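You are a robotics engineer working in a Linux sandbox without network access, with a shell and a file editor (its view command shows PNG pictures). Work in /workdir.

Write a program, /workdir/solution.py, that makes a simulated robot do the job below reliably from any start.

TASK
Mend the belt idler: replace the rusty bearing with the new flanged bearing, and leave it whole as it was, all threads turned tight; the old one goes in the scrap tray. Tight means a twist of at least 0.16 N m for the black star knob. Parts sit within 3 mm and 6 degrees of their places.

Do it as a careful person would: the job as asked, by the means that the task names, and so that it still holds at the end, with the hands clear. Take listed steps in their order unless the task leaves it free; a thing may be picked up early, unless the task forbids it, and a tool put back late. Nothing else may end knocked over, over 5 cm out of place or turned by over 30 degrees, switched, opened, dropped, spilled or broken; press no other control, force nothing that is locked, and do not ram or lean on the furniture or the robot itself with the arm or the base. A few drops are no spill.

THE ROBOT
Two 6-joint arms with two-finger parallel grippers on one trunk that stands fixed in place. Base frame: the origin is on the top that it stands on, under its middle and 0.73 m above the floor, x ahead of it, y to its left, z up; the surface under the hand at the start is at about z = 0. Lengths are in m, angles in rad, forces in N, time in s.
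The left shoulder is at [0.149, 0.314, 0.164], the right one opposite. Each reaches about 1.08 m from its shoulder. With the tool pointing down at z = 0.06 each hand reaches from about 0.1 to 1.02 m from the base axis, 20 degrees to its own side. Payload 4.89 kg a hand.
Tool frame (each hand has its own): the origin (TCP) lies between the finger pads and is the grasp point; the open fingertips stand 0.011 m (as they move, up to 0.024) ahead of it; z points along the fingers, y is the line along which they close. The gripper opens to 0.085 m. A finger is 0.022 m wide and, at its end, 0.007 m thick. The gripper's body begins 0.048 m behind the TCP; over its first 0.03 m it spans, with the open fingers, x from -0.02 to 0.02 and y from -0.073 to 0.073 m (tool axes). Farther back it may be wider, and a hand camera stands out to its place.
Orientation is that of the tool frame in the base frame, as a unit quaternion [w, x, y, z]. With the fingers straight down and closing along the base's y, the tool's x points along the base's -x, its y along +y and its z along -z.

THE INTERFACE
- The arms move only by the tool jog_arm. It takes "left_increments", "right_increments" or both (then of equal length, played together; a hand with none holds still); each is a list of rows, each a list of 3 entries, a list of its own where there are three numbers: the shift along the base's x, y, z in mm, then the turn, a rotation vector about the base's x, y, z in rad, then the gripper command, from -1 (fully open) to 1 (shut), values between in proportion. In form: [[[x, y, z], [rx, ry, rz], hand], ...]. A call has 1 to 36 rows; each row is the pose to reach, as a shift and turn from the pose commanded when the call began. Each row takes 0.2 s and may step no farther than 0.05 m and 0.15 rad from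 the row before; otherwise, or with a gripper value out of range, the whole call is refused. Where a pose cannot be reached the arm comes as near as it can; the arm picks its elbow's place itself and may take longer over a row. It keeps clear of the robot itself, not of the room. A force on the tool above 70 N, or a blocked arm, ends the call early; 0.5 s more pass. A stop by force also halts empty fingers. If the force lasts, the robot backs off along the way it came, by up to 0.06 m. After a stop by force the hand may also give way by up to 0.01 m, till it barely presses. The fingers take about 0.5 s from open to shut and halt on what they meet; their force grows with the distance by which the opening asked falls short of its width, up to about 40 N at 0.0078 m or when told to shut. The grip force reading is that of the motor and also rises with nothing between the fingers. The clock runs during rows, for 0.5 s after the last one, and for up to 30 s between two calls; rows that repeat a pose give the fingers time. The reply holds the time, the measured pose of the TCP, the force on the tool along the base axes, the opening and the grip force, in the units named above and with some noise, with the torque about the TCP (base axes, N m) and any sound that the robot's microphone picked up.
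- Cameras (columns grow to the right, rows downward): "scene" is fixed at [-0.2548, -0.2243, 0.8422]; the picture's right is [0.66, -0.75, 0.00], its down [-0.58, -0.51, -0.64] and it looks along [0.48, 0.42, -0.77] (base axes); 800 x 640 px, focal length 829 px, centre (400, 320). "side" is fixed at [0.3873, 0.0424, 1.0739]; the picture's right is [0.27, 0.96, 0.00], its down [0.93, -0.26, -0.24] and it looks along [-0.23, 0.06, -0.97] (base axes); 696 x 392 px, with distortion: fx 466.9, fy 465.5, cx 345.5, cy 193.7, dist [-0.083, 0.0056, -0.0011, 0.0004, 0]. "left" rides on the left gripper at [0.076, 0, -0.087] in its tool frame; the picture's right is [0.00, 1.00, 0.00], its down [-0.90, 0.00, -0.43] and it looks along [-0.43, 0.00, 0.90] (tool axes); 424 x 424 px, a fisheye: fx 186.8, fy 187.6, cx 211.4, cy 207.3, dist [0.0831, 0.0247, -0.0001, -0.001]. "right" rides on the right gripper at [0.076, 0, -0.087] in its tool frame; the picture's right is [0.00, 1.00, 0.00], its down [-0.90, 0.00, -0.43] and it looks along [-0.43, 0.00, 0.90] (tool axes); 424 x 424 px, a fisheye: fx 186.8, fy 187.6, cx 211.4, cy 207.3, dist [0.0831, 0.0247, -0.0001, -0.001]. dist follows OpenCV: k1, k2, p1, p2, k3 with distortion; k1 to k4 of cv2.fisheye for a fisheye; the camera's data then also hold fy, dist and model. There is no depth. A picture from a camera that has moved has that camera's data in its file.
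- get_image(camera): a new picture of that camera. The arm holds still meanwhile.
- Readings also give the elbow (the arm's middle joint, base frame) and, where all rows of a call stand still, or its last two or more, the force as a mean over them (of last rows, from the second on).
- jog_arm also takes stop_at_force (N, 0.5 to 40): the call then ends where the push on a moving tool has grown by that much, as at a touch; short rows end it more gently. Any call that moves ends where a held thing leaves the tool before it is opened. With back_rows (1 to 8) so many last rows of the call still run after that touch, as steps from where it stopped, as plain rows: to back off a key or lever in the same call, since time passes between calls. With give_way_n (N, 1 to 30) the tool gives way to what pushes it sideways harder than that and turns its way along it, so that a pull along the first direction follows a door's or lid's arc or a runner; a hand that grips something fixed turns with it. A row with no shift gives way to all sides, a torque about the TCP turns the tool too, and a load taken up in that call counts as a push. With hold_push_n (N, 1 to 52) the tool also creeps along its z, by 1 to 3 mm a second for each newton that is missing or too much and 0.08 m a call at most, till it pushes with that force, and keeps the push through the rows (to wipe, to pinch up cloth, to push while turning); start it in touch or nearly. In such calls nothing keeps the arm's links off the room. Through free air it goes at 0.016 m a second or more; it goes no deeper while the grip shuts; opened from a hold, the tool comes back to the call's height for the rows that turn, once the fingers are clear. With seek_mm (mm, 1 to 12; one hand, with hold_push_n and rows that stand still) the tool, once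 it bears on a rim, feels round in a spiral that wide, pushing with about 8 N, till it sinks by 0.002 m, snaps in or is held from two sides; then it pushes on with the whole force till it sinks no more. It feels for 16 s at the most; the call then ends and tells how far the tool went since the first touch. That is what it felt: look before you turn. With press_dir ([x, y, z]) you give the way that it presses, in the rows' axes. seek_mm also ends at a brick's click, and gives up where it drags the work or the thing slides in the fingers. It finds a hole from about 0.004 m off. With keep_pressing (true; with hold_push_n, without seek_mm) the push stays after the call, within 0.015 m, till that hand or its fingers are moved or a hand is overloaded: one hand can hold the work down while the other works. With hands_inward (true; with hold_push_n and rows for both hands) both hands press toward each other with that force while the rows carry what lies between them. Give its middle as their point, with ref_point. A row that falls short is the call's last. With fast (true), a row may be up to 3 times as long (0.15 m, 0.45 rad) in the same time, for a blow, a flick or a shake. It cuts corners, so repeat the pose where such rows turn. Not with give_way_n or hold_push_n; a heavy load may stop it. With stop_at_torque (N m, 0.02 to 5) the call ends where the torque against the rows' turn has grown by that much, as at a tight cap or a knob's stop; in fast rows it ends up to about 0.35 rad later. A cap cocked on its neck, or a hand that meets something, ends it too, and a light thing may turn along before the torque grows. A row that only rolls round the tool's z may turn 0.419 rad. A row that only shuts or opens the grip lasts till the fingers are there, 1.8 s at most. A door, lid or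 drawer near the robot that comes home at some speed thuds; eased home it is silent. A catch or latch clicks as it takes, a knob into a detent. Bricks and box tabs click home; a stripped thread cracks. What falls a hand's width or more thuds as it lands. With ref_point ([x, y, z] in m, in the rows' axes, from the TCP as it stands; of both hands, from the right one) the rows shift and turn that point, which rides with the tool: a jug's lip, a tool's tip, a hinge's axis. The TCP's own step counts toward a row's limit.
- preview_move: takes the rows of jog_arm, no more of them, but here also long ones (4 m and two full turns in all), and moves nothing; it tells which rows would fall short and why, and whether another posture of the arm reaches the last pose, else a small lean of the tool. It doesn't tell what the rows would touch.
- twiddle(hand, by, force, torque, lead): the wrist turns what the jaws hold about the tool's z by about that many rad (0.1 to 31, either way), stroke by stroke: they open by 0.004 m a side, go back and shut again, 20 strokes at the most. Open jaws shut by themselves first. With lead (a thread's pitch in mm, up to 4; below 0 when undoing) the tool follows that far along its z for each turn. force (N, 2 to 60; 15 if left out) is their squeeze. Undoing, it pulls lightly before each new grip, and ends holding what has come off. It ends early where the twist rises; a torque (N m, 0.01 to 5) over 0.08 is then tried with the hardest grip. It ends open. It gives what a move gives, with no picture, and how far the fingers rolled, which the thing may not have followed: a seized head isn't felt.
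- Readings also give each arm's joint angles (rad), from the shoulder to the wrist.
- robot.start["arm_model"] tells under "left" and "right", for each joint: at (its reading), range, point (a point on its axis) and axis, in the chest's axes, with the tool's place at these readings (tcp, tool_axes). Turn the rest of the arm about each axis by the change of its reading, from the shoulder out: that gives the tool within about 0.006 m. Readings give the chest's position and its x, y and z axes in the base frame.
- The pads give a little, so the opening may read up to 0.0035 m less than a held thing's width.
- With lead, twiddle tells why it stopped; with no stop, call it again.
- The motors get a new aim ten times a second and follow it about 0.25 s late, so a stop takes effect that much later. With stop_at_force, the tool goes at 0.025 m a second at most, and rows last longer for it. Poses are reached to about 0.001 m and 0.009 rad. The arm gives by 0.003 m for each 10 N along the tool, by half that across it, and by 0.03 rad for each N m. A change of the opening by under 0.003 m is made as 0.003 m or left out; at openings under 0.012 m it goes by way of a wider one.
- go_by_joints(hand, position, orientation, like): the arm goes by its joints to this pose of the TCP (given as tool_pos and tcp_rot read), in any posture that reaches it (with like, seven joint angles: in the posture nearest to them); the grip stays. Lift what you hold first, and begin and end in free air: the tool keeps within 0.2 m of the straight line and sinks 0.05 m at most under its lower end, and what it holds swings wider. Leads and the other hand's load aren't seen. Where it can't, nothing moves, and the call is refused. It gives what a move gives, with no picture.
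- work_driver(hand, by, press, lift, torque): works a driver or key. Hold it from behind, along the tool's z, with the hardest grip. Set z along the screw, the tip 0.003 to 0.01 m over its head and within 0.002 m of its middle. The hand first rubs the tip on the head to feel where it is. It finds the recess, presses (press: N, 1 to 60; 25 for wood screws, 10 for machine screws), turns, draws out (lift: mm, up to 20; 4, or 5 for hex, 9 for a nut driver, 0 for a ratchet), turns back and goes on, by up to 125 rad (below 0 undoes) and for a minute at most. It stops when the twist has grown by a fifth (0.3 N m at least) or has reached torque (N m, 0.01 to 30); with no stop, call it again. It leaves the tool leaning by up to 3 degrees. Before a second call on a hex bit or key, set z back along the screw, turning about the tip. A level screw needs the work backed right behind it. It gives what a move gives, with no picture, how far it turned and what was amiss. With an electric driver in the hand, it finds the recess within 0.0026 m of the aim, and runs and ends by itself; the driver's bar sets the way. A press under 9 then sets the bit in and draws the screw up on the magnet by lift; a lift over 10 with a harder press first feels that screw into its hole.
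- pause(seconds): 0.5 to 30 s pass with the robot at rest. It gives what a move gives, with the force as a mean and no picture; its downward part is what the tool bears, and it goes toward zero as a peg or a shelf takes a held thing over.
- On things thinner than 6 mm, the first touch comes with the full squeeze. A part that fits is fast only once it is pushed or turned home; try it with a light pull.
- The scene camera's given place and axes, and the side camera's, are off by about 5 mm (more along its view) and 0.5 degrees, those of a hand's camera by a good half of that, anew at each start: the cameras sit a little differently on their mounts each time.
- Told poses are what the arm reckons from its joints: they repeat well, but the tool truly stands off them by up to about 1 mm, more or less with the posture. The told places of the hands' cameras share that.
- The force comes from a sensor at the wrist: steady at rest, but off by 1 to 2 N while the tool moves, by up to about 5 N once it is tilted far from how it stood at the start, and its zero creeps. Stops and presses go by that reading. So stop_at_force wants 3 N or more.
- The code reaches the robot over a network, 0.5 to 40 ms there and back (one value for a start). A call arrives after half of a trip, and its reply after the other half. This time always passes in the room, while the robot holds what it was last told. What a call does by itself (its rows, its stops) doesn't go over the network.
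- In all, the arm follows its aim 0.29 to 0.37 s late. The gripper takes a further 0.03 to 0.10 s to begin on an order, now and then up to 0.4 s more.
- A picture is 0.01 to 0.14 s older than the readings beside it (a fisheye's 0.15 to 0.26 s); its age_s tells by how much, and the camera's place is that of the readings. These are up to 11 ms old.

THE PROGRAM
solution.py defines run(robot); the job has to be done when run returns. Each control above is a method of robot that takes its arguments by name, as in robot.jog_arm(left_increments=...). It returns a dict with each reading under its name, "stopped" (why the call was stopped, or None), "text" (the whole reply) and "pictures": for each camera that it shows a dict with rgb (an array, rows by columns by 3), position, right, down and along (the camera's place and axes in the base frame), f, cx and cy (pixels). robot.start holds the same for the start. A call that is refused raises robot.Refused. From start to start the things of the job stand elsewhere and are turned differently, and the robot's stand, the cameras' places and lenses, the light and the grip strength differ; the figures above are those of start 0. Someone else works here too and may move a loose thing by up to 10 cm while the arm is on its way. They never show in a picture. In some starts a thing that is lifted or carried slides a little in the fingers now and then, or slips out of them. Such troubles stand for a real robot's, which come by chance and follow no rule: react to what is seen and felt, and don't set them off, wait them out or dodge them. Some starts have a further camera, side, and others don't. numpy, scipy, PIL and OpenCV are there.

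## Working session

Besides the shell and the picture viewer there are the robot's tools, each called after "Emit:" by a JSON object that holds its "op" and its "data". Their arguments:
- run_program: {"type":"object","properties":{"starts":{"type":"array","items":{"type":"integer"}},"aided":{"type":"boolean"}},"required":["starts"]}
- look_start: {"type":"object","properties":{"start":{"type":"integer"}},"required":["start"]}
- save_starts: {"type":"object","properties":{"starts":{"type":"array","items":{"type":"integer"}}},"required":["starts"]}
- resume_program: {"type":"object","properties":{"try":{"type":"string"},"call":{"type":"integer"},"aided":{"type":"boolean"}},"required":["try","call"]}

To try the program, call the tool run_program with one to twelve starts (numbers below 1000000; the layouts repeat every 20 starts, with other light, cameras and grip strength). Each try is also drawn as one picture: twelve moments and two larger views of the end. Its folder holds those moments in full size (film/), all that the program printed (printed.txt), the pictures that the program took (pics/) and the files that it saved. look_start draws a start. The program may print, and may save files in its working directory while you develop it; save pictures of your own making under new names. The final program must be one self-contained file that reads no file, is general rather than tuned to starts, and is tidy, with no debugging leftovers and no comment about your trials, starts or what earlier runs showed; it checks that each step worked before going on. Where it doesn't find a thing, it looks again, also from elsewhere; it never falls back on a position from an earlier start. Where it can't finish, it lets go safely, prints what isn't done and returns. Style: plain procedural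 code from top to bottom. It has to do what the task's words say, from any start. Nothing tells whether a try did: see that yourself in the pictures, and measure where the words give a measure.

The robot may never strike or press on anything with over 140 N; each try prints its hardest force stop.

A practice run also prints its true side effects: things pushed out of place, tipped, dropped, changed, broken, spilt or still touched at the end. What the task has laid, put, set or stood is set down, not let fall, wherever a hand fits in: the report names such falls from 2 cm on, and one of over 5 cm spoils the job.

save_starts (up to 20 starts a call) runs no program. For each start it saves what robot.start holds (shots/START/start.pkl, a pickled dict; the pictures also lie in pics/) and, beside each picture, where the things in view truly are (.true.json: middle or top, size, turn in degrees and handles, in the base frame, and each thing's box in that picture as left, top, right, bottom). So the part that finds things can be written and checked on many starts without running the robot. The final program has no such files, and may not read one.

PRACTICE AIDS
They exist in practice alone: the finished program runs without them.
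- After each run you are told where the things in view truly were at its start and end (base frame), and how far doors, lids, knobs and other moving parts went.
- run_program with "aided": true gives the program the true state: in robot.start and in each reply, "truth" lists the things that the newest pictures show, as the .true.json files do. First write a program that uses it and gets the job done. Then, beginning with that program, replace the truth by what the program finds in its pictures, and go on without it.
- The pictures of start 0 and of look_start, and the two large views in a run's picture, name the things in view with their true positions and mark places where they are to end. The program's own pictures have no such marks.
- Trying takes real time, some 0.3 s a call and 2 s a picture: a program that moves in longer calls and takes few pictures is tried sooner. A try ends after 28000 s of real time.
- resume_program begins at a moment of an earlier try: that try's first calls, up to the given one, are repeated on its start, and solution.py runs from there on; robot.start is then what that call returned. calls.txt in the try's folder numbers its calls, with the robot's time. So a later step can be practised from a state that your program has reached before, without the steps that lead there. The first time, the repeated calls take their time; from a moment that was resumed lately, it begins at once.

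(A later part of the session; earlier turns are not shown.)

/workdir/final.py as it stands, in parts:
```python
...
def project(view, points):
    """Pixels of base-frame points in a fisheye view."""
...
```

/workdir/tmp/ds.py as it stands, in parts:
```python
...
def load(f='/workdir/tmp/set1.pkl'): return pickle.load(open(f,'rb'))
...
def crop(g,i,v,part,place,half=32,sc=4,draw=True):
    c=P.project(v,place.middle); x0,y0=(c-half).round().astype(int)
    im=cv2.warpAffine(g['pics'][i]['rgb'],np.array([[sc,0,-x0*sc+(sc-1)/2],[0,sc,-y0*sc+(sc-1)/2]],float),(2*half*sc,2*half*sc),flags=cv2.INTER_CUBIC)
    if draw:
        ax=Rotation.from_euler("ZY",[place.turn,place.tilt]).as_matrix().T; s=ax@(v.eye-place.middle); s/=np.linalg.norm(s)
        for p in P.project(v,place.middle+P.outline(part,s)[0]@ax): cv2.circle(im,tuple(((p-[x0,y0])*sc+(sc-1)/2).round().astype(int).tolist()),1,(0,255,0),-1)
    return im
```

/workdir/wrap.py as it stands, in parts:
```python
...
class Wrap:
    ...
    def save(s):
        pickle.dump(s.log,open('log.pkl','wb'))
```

View /workdir/tmp/ends026.png

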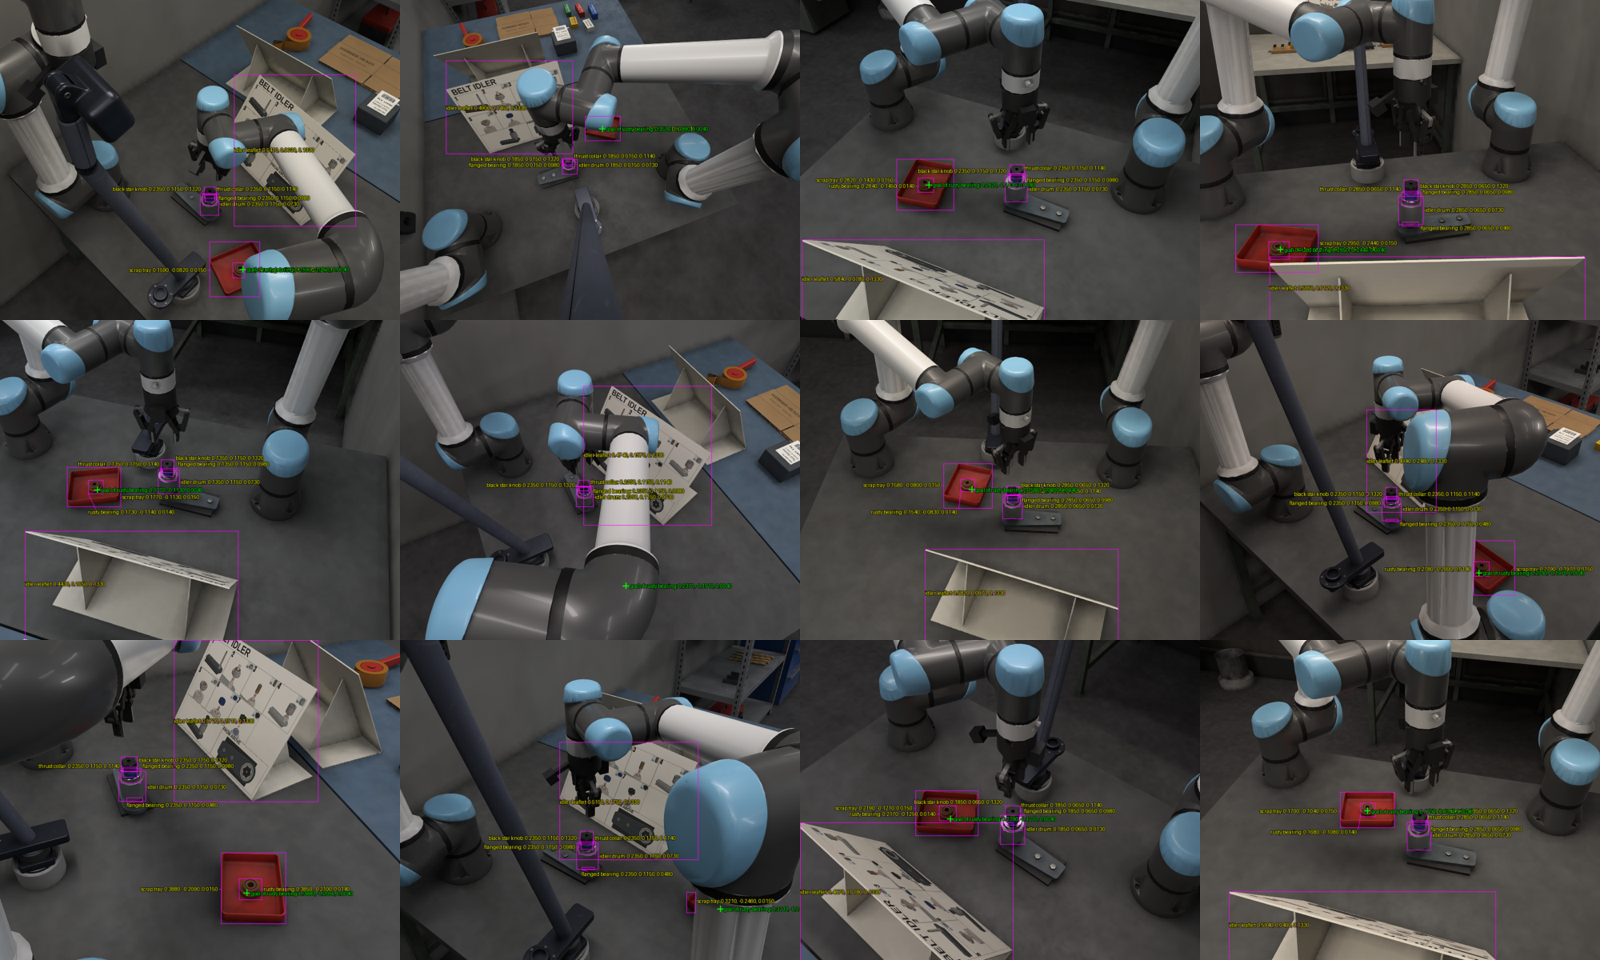

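Emit:
{"op": "run_program", "data": {"starts": [212,213,214,215,216,217,218,219,302,303,310,313]}}

```text
start 212: the program ran to its end; ended at 875 s after 312 calls; force stops 0; side effects: none; picture: runs/027_start212/film.png
truly, at the start (base frame, m): flanged bearing middle [0.283, 0.008, 0.01], turned 45.0 degrees; idler drum middle [0.235, 0.115, 0.073], turned -90.0 degrees; flanged bearing middle [0.235, 0.115, 0.098], turned -90.0 degrees; thrust collar middle [0.235, 0.115, 0.114], turned -90.0 degrees; black star knob middle [0.235, 0.115, 0.132], turned -90.0 degrees; rusty bearing middle [0.235, 0.115, 0.048], turned -90.0 degrees; scrap tray top [0.174, -0.164, 0.004], turned -62.0 degrees; idler leaflet middle [0.504, 0.074, 0.133], turned -96.0 degrees
truly, at the end (base frame, m): flanged bearing middle [0.235, 0.115, 0.048], turned 17.0 degrees; idler drum middle [0.235, 0.115, 0.073], turned -110.0 degrees; flanged bearing middle [0.235, 0.115, 0.098], turned -105.0 degrees; thrust collar middle [0.235, 0.115, 0.114], turned -90.0 degrees; black star knob middle [0.235, 0.115, 0.132], turned 14.0 degrees; rusty bearing middle [0.169, -0.168, 0.014], turned 180.0 degrees; scrap tray top [0.174, -0.164, 0.004], turned -62.0 degrees; idler leaflet middle [0.504, 0.074, 0.133], turned -96.0 degrees; scrap tray middle [0.174, -0.164, 0.015], turned -62.0 degrees
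The idler is mended, and the rusty bearing is in the scrap tray.

start 213: the program ran to its end; ended at 977 s after 372 calls; force stops 0; side effects: none; picture: runs/027_start213/film.png
truly, at the start (base frame, m): flanged bearing middle [0.284, -0.006, 0.01], turned -147.0 degrees; idler drum middle [0.235, 0.115, 0.073], turned -90.0 degrees; flanged bearing middle [0.235, 0.115, 0.098], turned -90.0 degrees; thrust collar middle [0.235, 0.115, 0.114], turned -90.0 degrees; black star knob middle [0.235, 0.115, 0.132], turned -90.0 degrees; scrap tray top [0.281, -0.206, 0.004], turned -106.0 degrees; idler leaflet middle [0.54, 0.129, 0.133], turned -94.0 degrees; scrap tray middle [0.281, -0.206, 0.015], turned -106.0 degrees
truly, at the end (base frame, m): flanged bearing middle [0.235, 0.115, 0.048], turned -148.0 degrees; idler drum middle [0.235, 0.115, 0.073], turned -120.0 degrees; flanged bearing middle [0.235, 0.115, 0.098], turned -121.0 degrees; thrust collar middle [0.235, 0.115, 0.114], turned -93.0 degrees; black star knob middle [0.235, 0.115, 0.132], turned 14.0 degrees; rusty bearing middle [0.282, -0.21, 0.014], turned -90.0 degrees; scrap tray top [0.281, -0.206, 0.004], turned -106.0 degrees; idler leaflet middle [0.54, 0.129, 0.133], turned -94.0 degrees; scrap tray middle [0.281, -0.206, 0.015], turned -106.0 degrees
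Setback: the spacer is not where it was; trying again.
Setback: the thrust collar has slipped out of the fingers; trying again.
The idler is mended, and the rusty bearing is in the scrap tray.

start 214: the program ran to its end; ended at 869 s after 285 calls; force stops 0; side effects: none; picture: runs/027_start214/film.png
truly, at the start (base frame, m): flanged bearing middle [0.254, -0.034, 0.01], turned 91.0 degrees; idler drum middle [0.235, 0.115, 0.073], turned -90.0 degrees; flanged bearing middle [0.235, 0.115, 0.098], turned -90.0 degrees; thrust collar middle [0.235, 0.115, 0.114], turned -90.0 degrees; black star knob middle [0.235, 0.115, 0.132], turned -90.0 degrees; scrap tray top [0.194, -0.241, 0.004], turned -61.0 degrees; idler leaflet middle [0.573, 0.246, 0.133], turned -82.0 degrees; carton leaflet middle [0.836, 0.285, 0.133], turned 90.0 degrees
truly, at the end (base frame, m): flanged bearing middle [0.235, 0.115, 0.048], turned 61.0 degrees; idler drum middle [0.235, 0.115, 0.073], turned -126.0 degrees; flanged bearing middle [0.235, 0.115, 0.098], turned -90.0 degrees; thrust collar middle [0.235, 0.115, 0.114], turned -89.0 degrees; black star knob middle [0.235, 0.115, 0.132], turned 165.0 degrees; rusty bearing middle [0.195, -0.243, 0.014], turned 120.0 degrees; scrap tray top [0.194, -0.241, 0.004], turned -61.0 degrees; idler leaflet middle [0.573, 0.246, 0.133], turned -82.0 degrees; scrap tray middle [0.194, -0.241, 0.015], turned -61.0 degrees
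The idler is mended, and the rusty bearing is in the scrap tray.

start 215: the program ran to its end; ended at 932 s after 326 calls; force stops 0; side effects: none; picture: runs/027_start215/film.png
truly, at the start (base frame, m): flanged bearing middle [0.342, 0.111, 0.01], turned -141.0 degrees; idler drum middle [0.235, 0.115, 0.073], turned -90.0 degrees; flanged bearing middle [0.235, 0.115, 0.098], turned -90.0 degrees; thrust collar middle [0.235, 0.115, 0.114], turned -90.0 degrees; black star knob middle [0.235, 0.115, 0.132], turned -90.0 degrees; rusty bearing middle [0.235, 0.115, 0.048], turned -90.0 degrees; scrap tray top [0.166, -0.193, 0.004], turned -114.0 degrees; idler leaflet middle [0.543, 0.086, 0.133], turned -107.0 degrees; carton leaflet middle [0.836, 0.285, 0.133], turned 90.0 degrees
truly, at the end (base frame, m): flanged bearing middle [0.235, 0.115, 0.048], turned -151.0 degrees; idler drum middle [0.235, 0.115, 0.073], turned -90.0 degrees; flanged bearing middle [0.235, 0.115, 0.098], turned -90.0 degrees; thrust collar middle [0.235, 0.115, 0.114], turned -90.0 degrees; black star knob middle [0.235, 0.115, 0.132], turned -45.0 degrees; rusty bearing middle [0.162, -0.198, 0.014], turned -90.0 degrees; scrap tray top [0.166, -0.193, 0.004], turned -114.0 degrees; idler leaflet middle [0.543, 0.086, 0.133], turned -107.0 degrees; scrap tray middle [0.166, -0.193, 0.015], turned -114.0 degrees
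Setback: the upper bearing is not where it was; trying again.
The idler is mended, and the rusty bearing is in the scrap tray.

start 216: the program ran to its end; ended at 850 s after 285 calls; force stops 0; side effects: none; picture: runs/027_start216/film.png
truly, at the start (base frame, m): flanged bearing middle [0.016, -0.123, 0.01], turned 57.0 degrees; idler drum middle [0.235, 0.015, 0.073], turned -90.0 degrees; flanged bearing middle [0.235, 0.015, 0.098], turned -90.0 degrees; thrust collar middle [0.235, 0.015, 0.114], turned -90.0 degrees; black star knob middle [0.235, 0.015, 0.132], turned -90.0 degrees; rusty bearing middle [0.235, 0.015, 0.048], turned -90.0 degrees; scrap tray top [0.248, -0.347, 0.004], turned -71.0 degrees; idler leaflet middle [0.454, 0.124, 0.133], turned -93.0 degrees; carton leaflet middle [0.836, 0.185, 0.133], turned 90.0 degrees
truly, at the end (base frame, m): flanged bearing middle [0.235, 0.015, 0.048], turned 57.0 degrees; idler drum middle [0.235, 0.015, 0.073], turned -90.0 degrees; flanged bearing middle [0.235, 0.015, 0.098], turned -90.0 degrees; thrust collar middle [0.235, 0.015, 0.114], turned -105.0 degrees; black star knob middle [0.235, 0.015, 0.132], turned 44.0 degrees; rusty bearing middle [0.244, -0.344, 0.014], turned 150.0 degrees; scrap tray top [0.248, -0.347, 0.004], turned -71.0 degrees; idler leaflet middle [0.454, 0.124, 0.133], turned -93.0 degrees; scrap tray middle [0.248, -0.347, 0.015], turned -71.0 degrees
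The idler is mended, and the rusty bearing is in the scrap tray.

start 217: the program ran to its end; ended at 1131 s after 469 calls; force stops 0; side effects: none; picture: runs/027_start217/film.png
truly, at the start (base frame, m): flanged bearing middle [0.169, -0.093, 0.01], turned 56.0 degrees; idler drum middle [0.235, 0.115, 0.073], turned -90.0 degrees; flanged bearing middle [0.235, 0.115, 0.098], turned -90.0 degrees; thrust collar middle [0.235, 0.115, 0.114], turned -90.0 degrees; black star knob middle [0.235, 0.115, 0.132], turned -90.0 degrees; scrap tray top [0.325, -0.227, 0.004], turned -114.0 degrees; idler leaflet middle [0.561, 0.219, 0.133], turned -95.0 degrees; scrap tray middle [0.325, -0.227, 0.015], turned -114.0 degrees
truly, at the end (base frame, m): flanged bearing middle [0.235, 0.115, 0.048], turned 59.0 degrees; idler drum middle [0.235, 0.115, 0.073], turned -90.0 degrees; flanged bearing middle [0.235, 0.115, 0.098], turned -91.0 degrees; thrust collar middle [0.235, 0.115, 0.114], turned -91.0 degrees; black star knob middle [0.235, 0.115, 0.132], turned -46.0 degrees; rusty bearing middle [0.326, -0.234, 0.014], turned -90.0 degrees; scrap tray top [0.325, -0.227, 0.004], turned -114.0 degrees; idler leaflet middle [0.561, 0.219, 0.133], turned -95.0 degrees; scrap tray middle [0.325, -0.227, 0.015], turned -114.0 degrees
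Setback: the upper bearing has slipped out of the fingers; trying again.
Setback: the upper bearing is not where it was; trying again.
The idler is mended, and the rusty bearing is in the scrap tray.

start 218: the program ran to its end; ended at 1073 s after 426 calls; force stops 0; side effects: none; picture: runs/027_start218/film.png
truly, at the start (base frame, m): flanged bearing middle [0.12, 0.148, 0.01], turned 115.0 degrees; idler drum middle [0.235, 0.115, 0.073], turned -90.0 degrees; flanged bearing middle [0.235, 0.115, 0.098], turned -90.0 degrees; thrust collar middle [0.235, 0.115, 0.114], turned -90.0 degrees; black star knob middle [0.235, 0.115, 0.132], turned -90.0 degrees; rusty bearing middle [0.235, 0.115, 0.048], turned -90.0 degrees; scrap tray top [0.148, -0.046, 0.004], turned 7.0 degrees; idler leaflet middle [0.511, 0.035, 0.133], turned -103.0 degrees
truly, at the end (base frame, m): flanged bearing middle [0.235, 0.115, 0.048], turned 123.0 degrees; idler drum middle [0.235, 0.115, 0.073], turned 180.0 degrees; flanged bearing middle [0.235, 0.115, 0.098], turned -90.0 degrees; thrust collar middle [0.235, 0.115, 0.114], turned -85.0 degrees; black star knob middle [0.235, 0.115, 0.132], turned -45.0 degrees; rusty bearing middle [0.142, -0.046, 0.014], turned -121.0 degrees; scrap tray top [0.148, -0.046, 0.004], turned 7.0 degrees; scrap tray middle [0.148, -0.046, 0.015], turned 7.0 degrees; idler leaflet middle [0.511, 0.035, 0.133], turned -103.0 degrees
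Setback: the hand was held up on its way; trying again.
Setback: the new bearing has slipped out of the fingers; trying again.
Setback: the spacer does not sit on its seat; trying again.
Setback: the drum has slipped out of the fingers; trying again.
The idler is mended, and the rusty bearing is in the scrap tray.

start 219: the program ran to its end; ended at 866 s after 282 calls; force stops 0; side effects: none; picture: runs/027_start219/film.png
truly, at the start (base frame, m): flanged bearing middle [0.239, 0.035, 0.01], turned 138.0 degrees; idler drum middle [0.135, 0.065, 0.073], turned -90.0 degrees; flanged bearing middle [0.135, 0.065, 0.098], turned -90.0 degrees; thrust collar middle [0.135, 0.065, 0.114], turned -90.0 degrees; black star knob middle [0.135, 0.065, 0.132], turned -90.0 degrees; rusty bearing middle [0.135, 0.065, 0.048], turned -90.0 degrees; scrap tray top [0.218, -0.167, 0.004], turned -81.0 degrees; idler leaflet middle [0.455, 0.159, 0.133], turned -85.0 degrees; carton leaflet middle [0.736, 0.235, 0.133], turned 90.0 degrees
truly, at the end (base frame, m): flanged bearing middle [0.135, 0.065, 0.048], turned 138.0 degrees; idler drum middle [0.135, 0.065, 0.073], turned -105.0 degrees; flanged bearing middle [0.135, 0.065, 0.098], turned -104.0 degrees; thrust collar middle [0.135, 0.065, 0.114], turned -90.0 degrees; black star knob middle [0.135, 0.065, 0.132], turned 30.0 degrees; rusty bearing middle [0.217, -0.172, 0.014], turned -180.0 degrees; scrap tray top [0.218, -0.167, 0.004], turned -81.0 degrees; scrap tray middle [0.218, -0.167, 0.015], turned -81.0 degrees; idler leaflet middle [0.455, 0.159, 0.133], turned -85.0 degrees
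The idler is mended, and the rusty bearing is in the scrap tray.

start 302: the program ran to its end; ended at 819 s after 284 calls; force stops 0; side effects: none; picture: runs/027_start302/film.png
truly, at the start (base frame, m): flanged bearing middle [0.317, 0.058, 0.01], turned 16.0 degrees; idler drum middle [0.235, 0.115, 0.073], turned -90.0 degrees; flanged bearing middle [0.235, 0.115, 0.098], turned -90.0 degrees; thrust collar middle [0.235, 0.115, 0.114], turned -90.0 degrees; black star knob middle [0.235, 0.115, 0.132], turned -90.0 degrees; rusty bearing middle [0.235, 0.115, 0.048], turned -90.0 degrees; scrap tray top [0.282, -0.143, 0.004], turned 11.0 degrees; idler leaflet middle [0.584, 0.078, 0.133], turned -88.0 degrees; carton leaflet middle [0.836, 0.285, 0.133], turned 90.0 degrees
truly, at the end (base frame, m): flanged bearing middle [0.235, 0.115, 0.048], turned 0.0 degrees; idler drum middle [0.235, 0.115, 0.073], turned -155.0 degrees; flanged bearing middle [0.235, 0.115, 0.098], turned -90.0 degrees; thrust collar middle [0.235, 0.115, 0.114], turned -90.0 degrees; black star knob middle [0.235, 0.115, 0.132], turned 44.0 degrees; rusty bearing middle [0.284, -0.148, 0.014], turned -150.0 degrees; scrap tray top [0.282, -0.143, 0.004], turned 11.0 degrees; scrap tray middle [0.282, -0.143, 0.015], turned 11.0 degrees; idler leaflet middle [0.584, 0.078, 0.133], turned -88.0 degrees
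The idler is mended, and the rusty bearing is in the scrap tray.

start 303: the program ran to its end; ended at 847 s after 290 calls; force stops 0; side effects: none; picture: runs/027_start303/film.png
truly, at the start (base frame, m): flanged bearing middle [0.322, -0.016, 0.01], turned 101.0 degrees; idler drum middle [0.285, 0.065, 0.073], turned -90.0 degrees; flanged bearing middle [0.285, 0.065, 0.098], turned -90.0 degrees; thrust collar middle [0.285, 0.065, 0.114], turned -90.0 degrees; black star knob middle [0.285, 0.065, 0.132], turned -90.0 degrees; rusty bearing middle [0.285, 0.065, 0.048], turned -90.0 degrees; scrap tray top [0.295, -0.244, 0.004], turned -109.0 degrees; idler leaflet middle [0.595, 0.012, 0.133], turned -100.0 degrees; scrap tray middle [0.295, -0.244, 0.015], turned -109.0 degrees
truly, at the end (base frame, m): flanged bearing middle [0.285, 0.065, 0.048], turned 89.0 degrees; idler drum middle [0.285, 0.065, 0.073], turned -90.0 degrees; flanged bearing middle [0.285, 0.065, 0.098], turned -90.0 degrees; thrust collar middle [0.285, 0.065, 0.114], turned -90.0 degrees; black star knob middle [0.285, 0.065, 0.132], turned 104.0 degrees; rusty bearing middle [0.292, -0.251, 0.014], turned -150.0 degrees; scrap tray top [0.295, -0.244, 0.004], turned -109.0 degrees; idler leaflet middle [0.595, 0.012, 0.133], turned -100.0 degrees; scrap tray middle [0.295, -0.244, 0.015], turned -109.0 degrees
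The idler is mended, and the rusty bearing is in the scrap tray.

start 310: the program ran to its end; ended at 852 s after 288 calls; force stops 0; side effects: none; picture: runs/027_start310/film.png
truly, at the start (base frame, m): flanged bearing middle [0.317, 0.138, 0.01], turned 127.0 degrees; idler drum middle [0.185, 0.065, 0.073], turned -90.0 degrees; flanged bearing middle [0.185, 0.065, 0.098], turned -90.0 degrees; thrust collar middle [0.185, 0.065, 0.114], turned -90.0 degrees; black star knob middle [0.185, 0.065, 0.132], turned -90.0 degrees; rusty bearing middle [0.185, 0.065, 0.048], turned -90.0 degrees; scrap tray top [0.219, -0.121, 0.004], turned -56.0 degrees; idler leaflet middle [0.487, 0.018, 0.133], turned -92.0 degrees; carton leaflet middle [0.786, 0.235, 0.133], turned 90.0 degrees
truly, at the end (base frame, m): flanged bearing middle [0.185, 0.065, 0.048], turned 106.0 degrees; idler drum middle [0.185, 0.065, 0.073], turned -111.0 degrees; flanged bearing middle [0.185, 0.065, 0.098], turned -167.0 degrees; thrust collar middle [0.185, 0.065, 0.114], turned -90.0 degrees; black star knob middle [0.185, 0.065, 0.132], turned 44.0 degrees; rusty bearing middle [0.218, -0.124, 0.014], turned -150.0 degrees; scrap tray top [0.219, -0.121, 0.004], turned -56.0 degrees; scrap tray middle [0.219, -0.121, 0.015], turned -56.0 degrees; idler leaflet middle [0.487, 0.018, 0.133], turned -92.0 degrees
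The idler is mended, and the rusty bearing is in the scrap tray.

start 313: the program ran to its end; ended at 982 s after 388 calls; force stops 0; side effects: none; picture: runs/027_start313/film.png
truly, at the start (base frame, m): flanged bearing middle [0.284, -0.006, 0.01], turned -147.0 degrees; idler drum middle [0.235, 0.115, 0.073], turned -90.0 degrees; flanged bearing middle [0.235, 0.115, 0.098], turned -90.0 degrees; thrust collar middle [0.235, 0.115, 0.114], turned -90.0 degrees; black star knob middle [0.235, 0.115, 0.132], turned -90.0 degrees; rusty bearing middle [0.235, 0.115, 0.048], turned -90.0 degrees; scrap tray top [0.281, -0.206, 0.004], turned -106.0 degrees; carton leaflet middle [0.836, 0.285, 0.133], turned 90.0 degrees; idler leaflet middle [0.54, 0.13, 0.133], turned -94.0 degrees
truly, at the end (base frame, m): flanged bearing middle [0.235, 0.115, 0.048], turned -153.0 degrees; idler drum middle [0.235, 0.115, 0.073], turned -97.0 degrees; flanged bearing middle [0.235, 0.115, 0.098], turned 180.0 degrees; thrust collar middle [0.235, 0.115, 0.114], turned -89.0 degrees; black star knob middle [0.235, 0.115, 0.132], turned 14.0 degrees; rusty bearing middle [0.28, -0.21, 0.014], turned -120.0 degrees; scrap tray top [0.281, -0.206, 0.004], turned -106.0 degrees; idler leaflet middle [0.54, 0.13, 0.133], turned -94.0 degrees; scrap tray middle [0.281, -0.206, 0.015], turned -106.0 degrees
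Setback: the thrust collar has slipped out of the fingers; trying again.
Setback: the hand was held up on its way; trying again.
Setback: the spacer has slipped out of the fingers; trying again.
Setback: the drum has slipped out of the fingers; trying again.
The idler is mended, and the rusty bearing is in the scrap tray.
```

```bash
cd /workdir && python - <<'E'
import glob,json,os
import numpy as np
from PIL import Image, ImageDraw
runs=sorted(glob.glob('runs/026_start*')+glob.glob('runs/027_start*'))
axles={}
rows=[]
for r in runs:
    js=sorted(glob.glob(r+'/pics/*_right.json'))
    info=[]
    for j in js:
        d=json.load(open(j)); info.append((j,d))
    if r==runs[0]: print(info[-1][1])
    rows.append((r,info))
import pickle; pickle.dump(rows,open('tmp/pics2627.pkl','wb'))
E
```

```text
{'position': [0.1616, 0.1005, 0.2619], 'right': [-0.2091, 0.9779, 0.0036], 'down': [0.8835, 0.1873, 0.4293], 'along': [0.4192, 0.093, -0.9032], 'f': 186.8, 'cx': 211.4, 'cy': 207.3, 'fy': 187.6, 'dist': [0.0831, 0.0247, -0.0001, -0.001], 'model': 'fisheye', 'age_s': 0.197}
```

View /workdir/runs/027_start218/film.png

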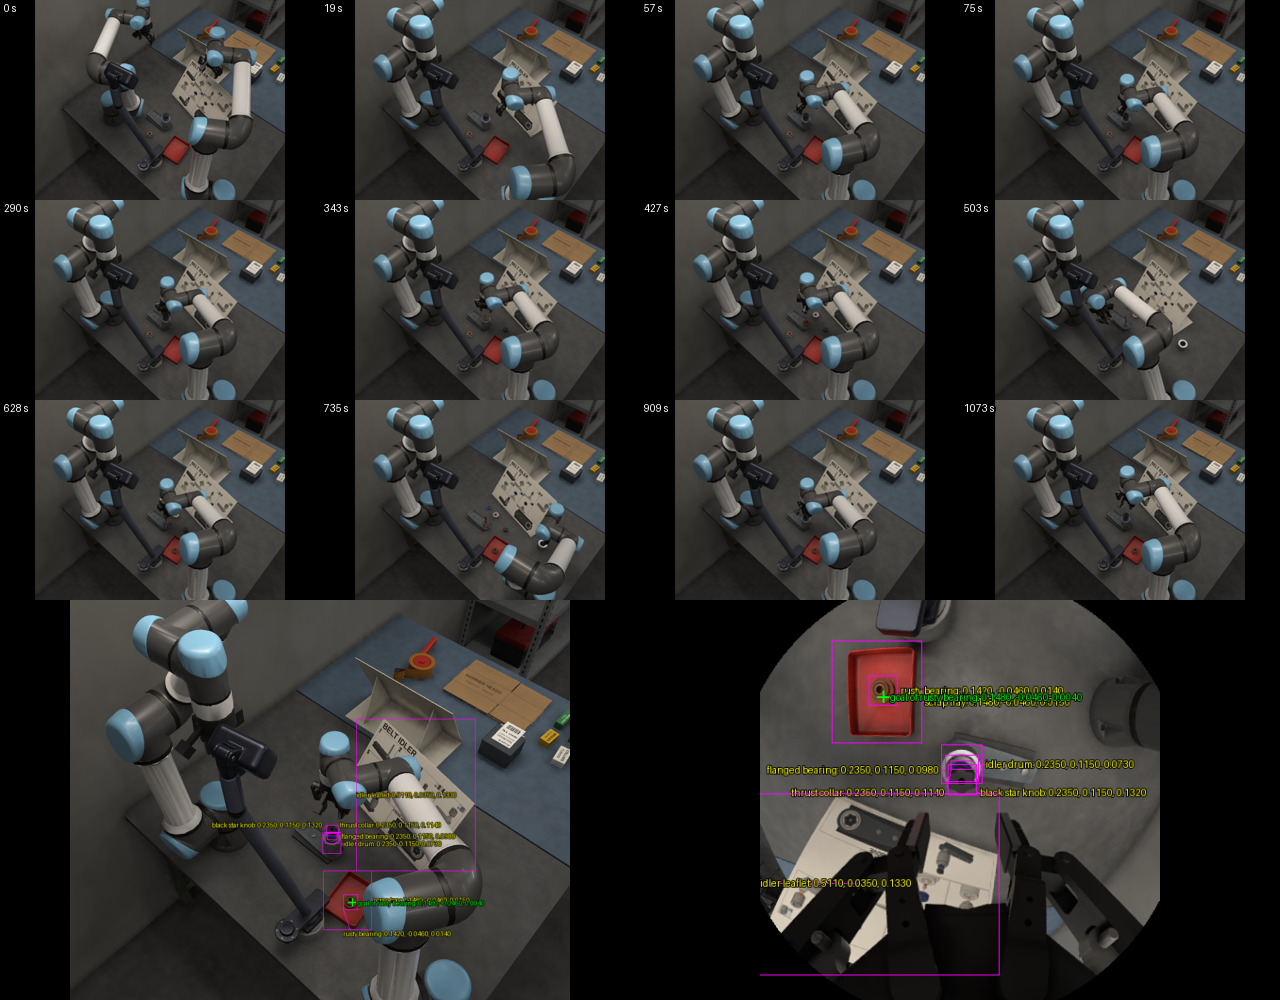

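```bash
cd /workdir && python - <<'E'
import pickle,numpy as np,sys
from PIL import Image, ImageDraw
from types import SimpleNamespace
import final as F
ax={0:(.235,.115),1:(.185,.015),2:(.235,.115),3:(.285,.065),4:(.135,.115),5:(.235,.115),6:(.285,.065),7:(.235,.115),8:(.235,.115),9:(.235,.115),10:(.185,.065),11:(.285,.065),12:(.235,.115),13:(.235,.115),14:(.235,.115),15:(.235,.115),16:(.235,.015),17:(.235,.115),18:(.235,.115),19:(.135,.065)}
rows=pickle.load(open('tmp/pics2627.pkl','rb'))
S=132
W=Image.new('RGB',(S*12,S*6))
for n,(r,info) in enumerate(rows):
    s=int(r[-3:]); a=np.array([*ax[s%20],0])
    sel=[]
    for j,d in info:
        p=np.array(d['position'])
        if abs(np.hypot(*(p-a)[:2])-0.076)<0.008 and abs(p[2]-0.262)<0.004: sel.append((j,d))
    for k,(j,d) in enumerate([sel[-6],sel[-5],sel[-4]]):
        v=SimpleNamespace(eye=np.array(d['position']),axes=np.array([d['right'],d['down'],d['along']]),fx=d['f'],fy=d['fy'],cx=d['cx'],cy=d['cy'],dist=d['dist'])
        u=F.project(v,a+[0,0,0.08])
        im=Image.open(j.replace('.json','.png')).convert('RGB').crop((int(u[0])-33,int(u[1])-33,int(u[0])+33,int(u[1])+33)).resize((S,S),Image.BICUBIC)
        im=Image.fromarray((255*(np.array(im)/255.)**0.7).astype('uint8'))
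        ImageDraw.Draw(im).text((2,2),f"{s}:{j.split('/')[-1][:3]}",fill=(255,255,0))
        W.paste(im,(S*(3*(n%4)+k),S*(n//4)))
W.save('tmp/spacers.png')
E
```

```text
(no output)
```

View /workdir/tmp/spacers.png

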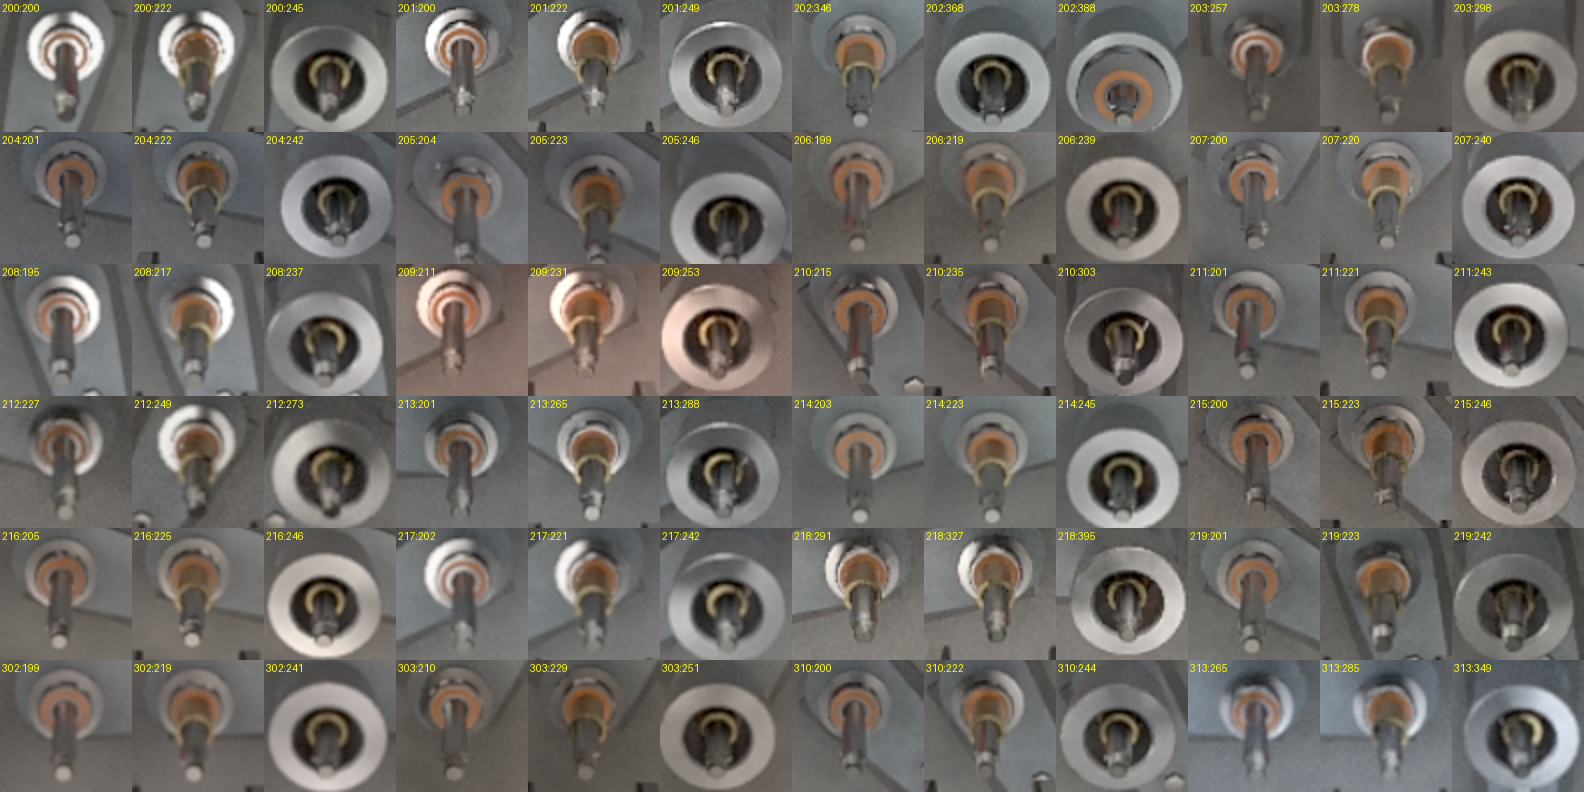

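```bash
cd /workdir && cmp solution.py runs/027_start313/solution.py && cmp solution.py runs/026_start200/solution.py && echo same; cat runs/02[67]_start*/printed.txt | sed -E 's/the (star knob|thrust collar|upper bearing|drum|spacer|rusty bearing|new bearing) (has|is not|does)/PART \2/' | sort | uniq -c; echo slips in: $(grep -l slipped runs/02[67]_start*/printed.txt | wc -l)
```

```text
same
      1 Setback: PART does not sit on its seat; trying again.
     12 Setback: PART has slipped out of the fingers; trying again.
      6 Setback: PART is not where it was; trying again.
      4 Setback: the hand was held up on its way; trying again.
     24 The idler is mended, and the rusty bearing is in the scrap tray.
slips in: 7
```

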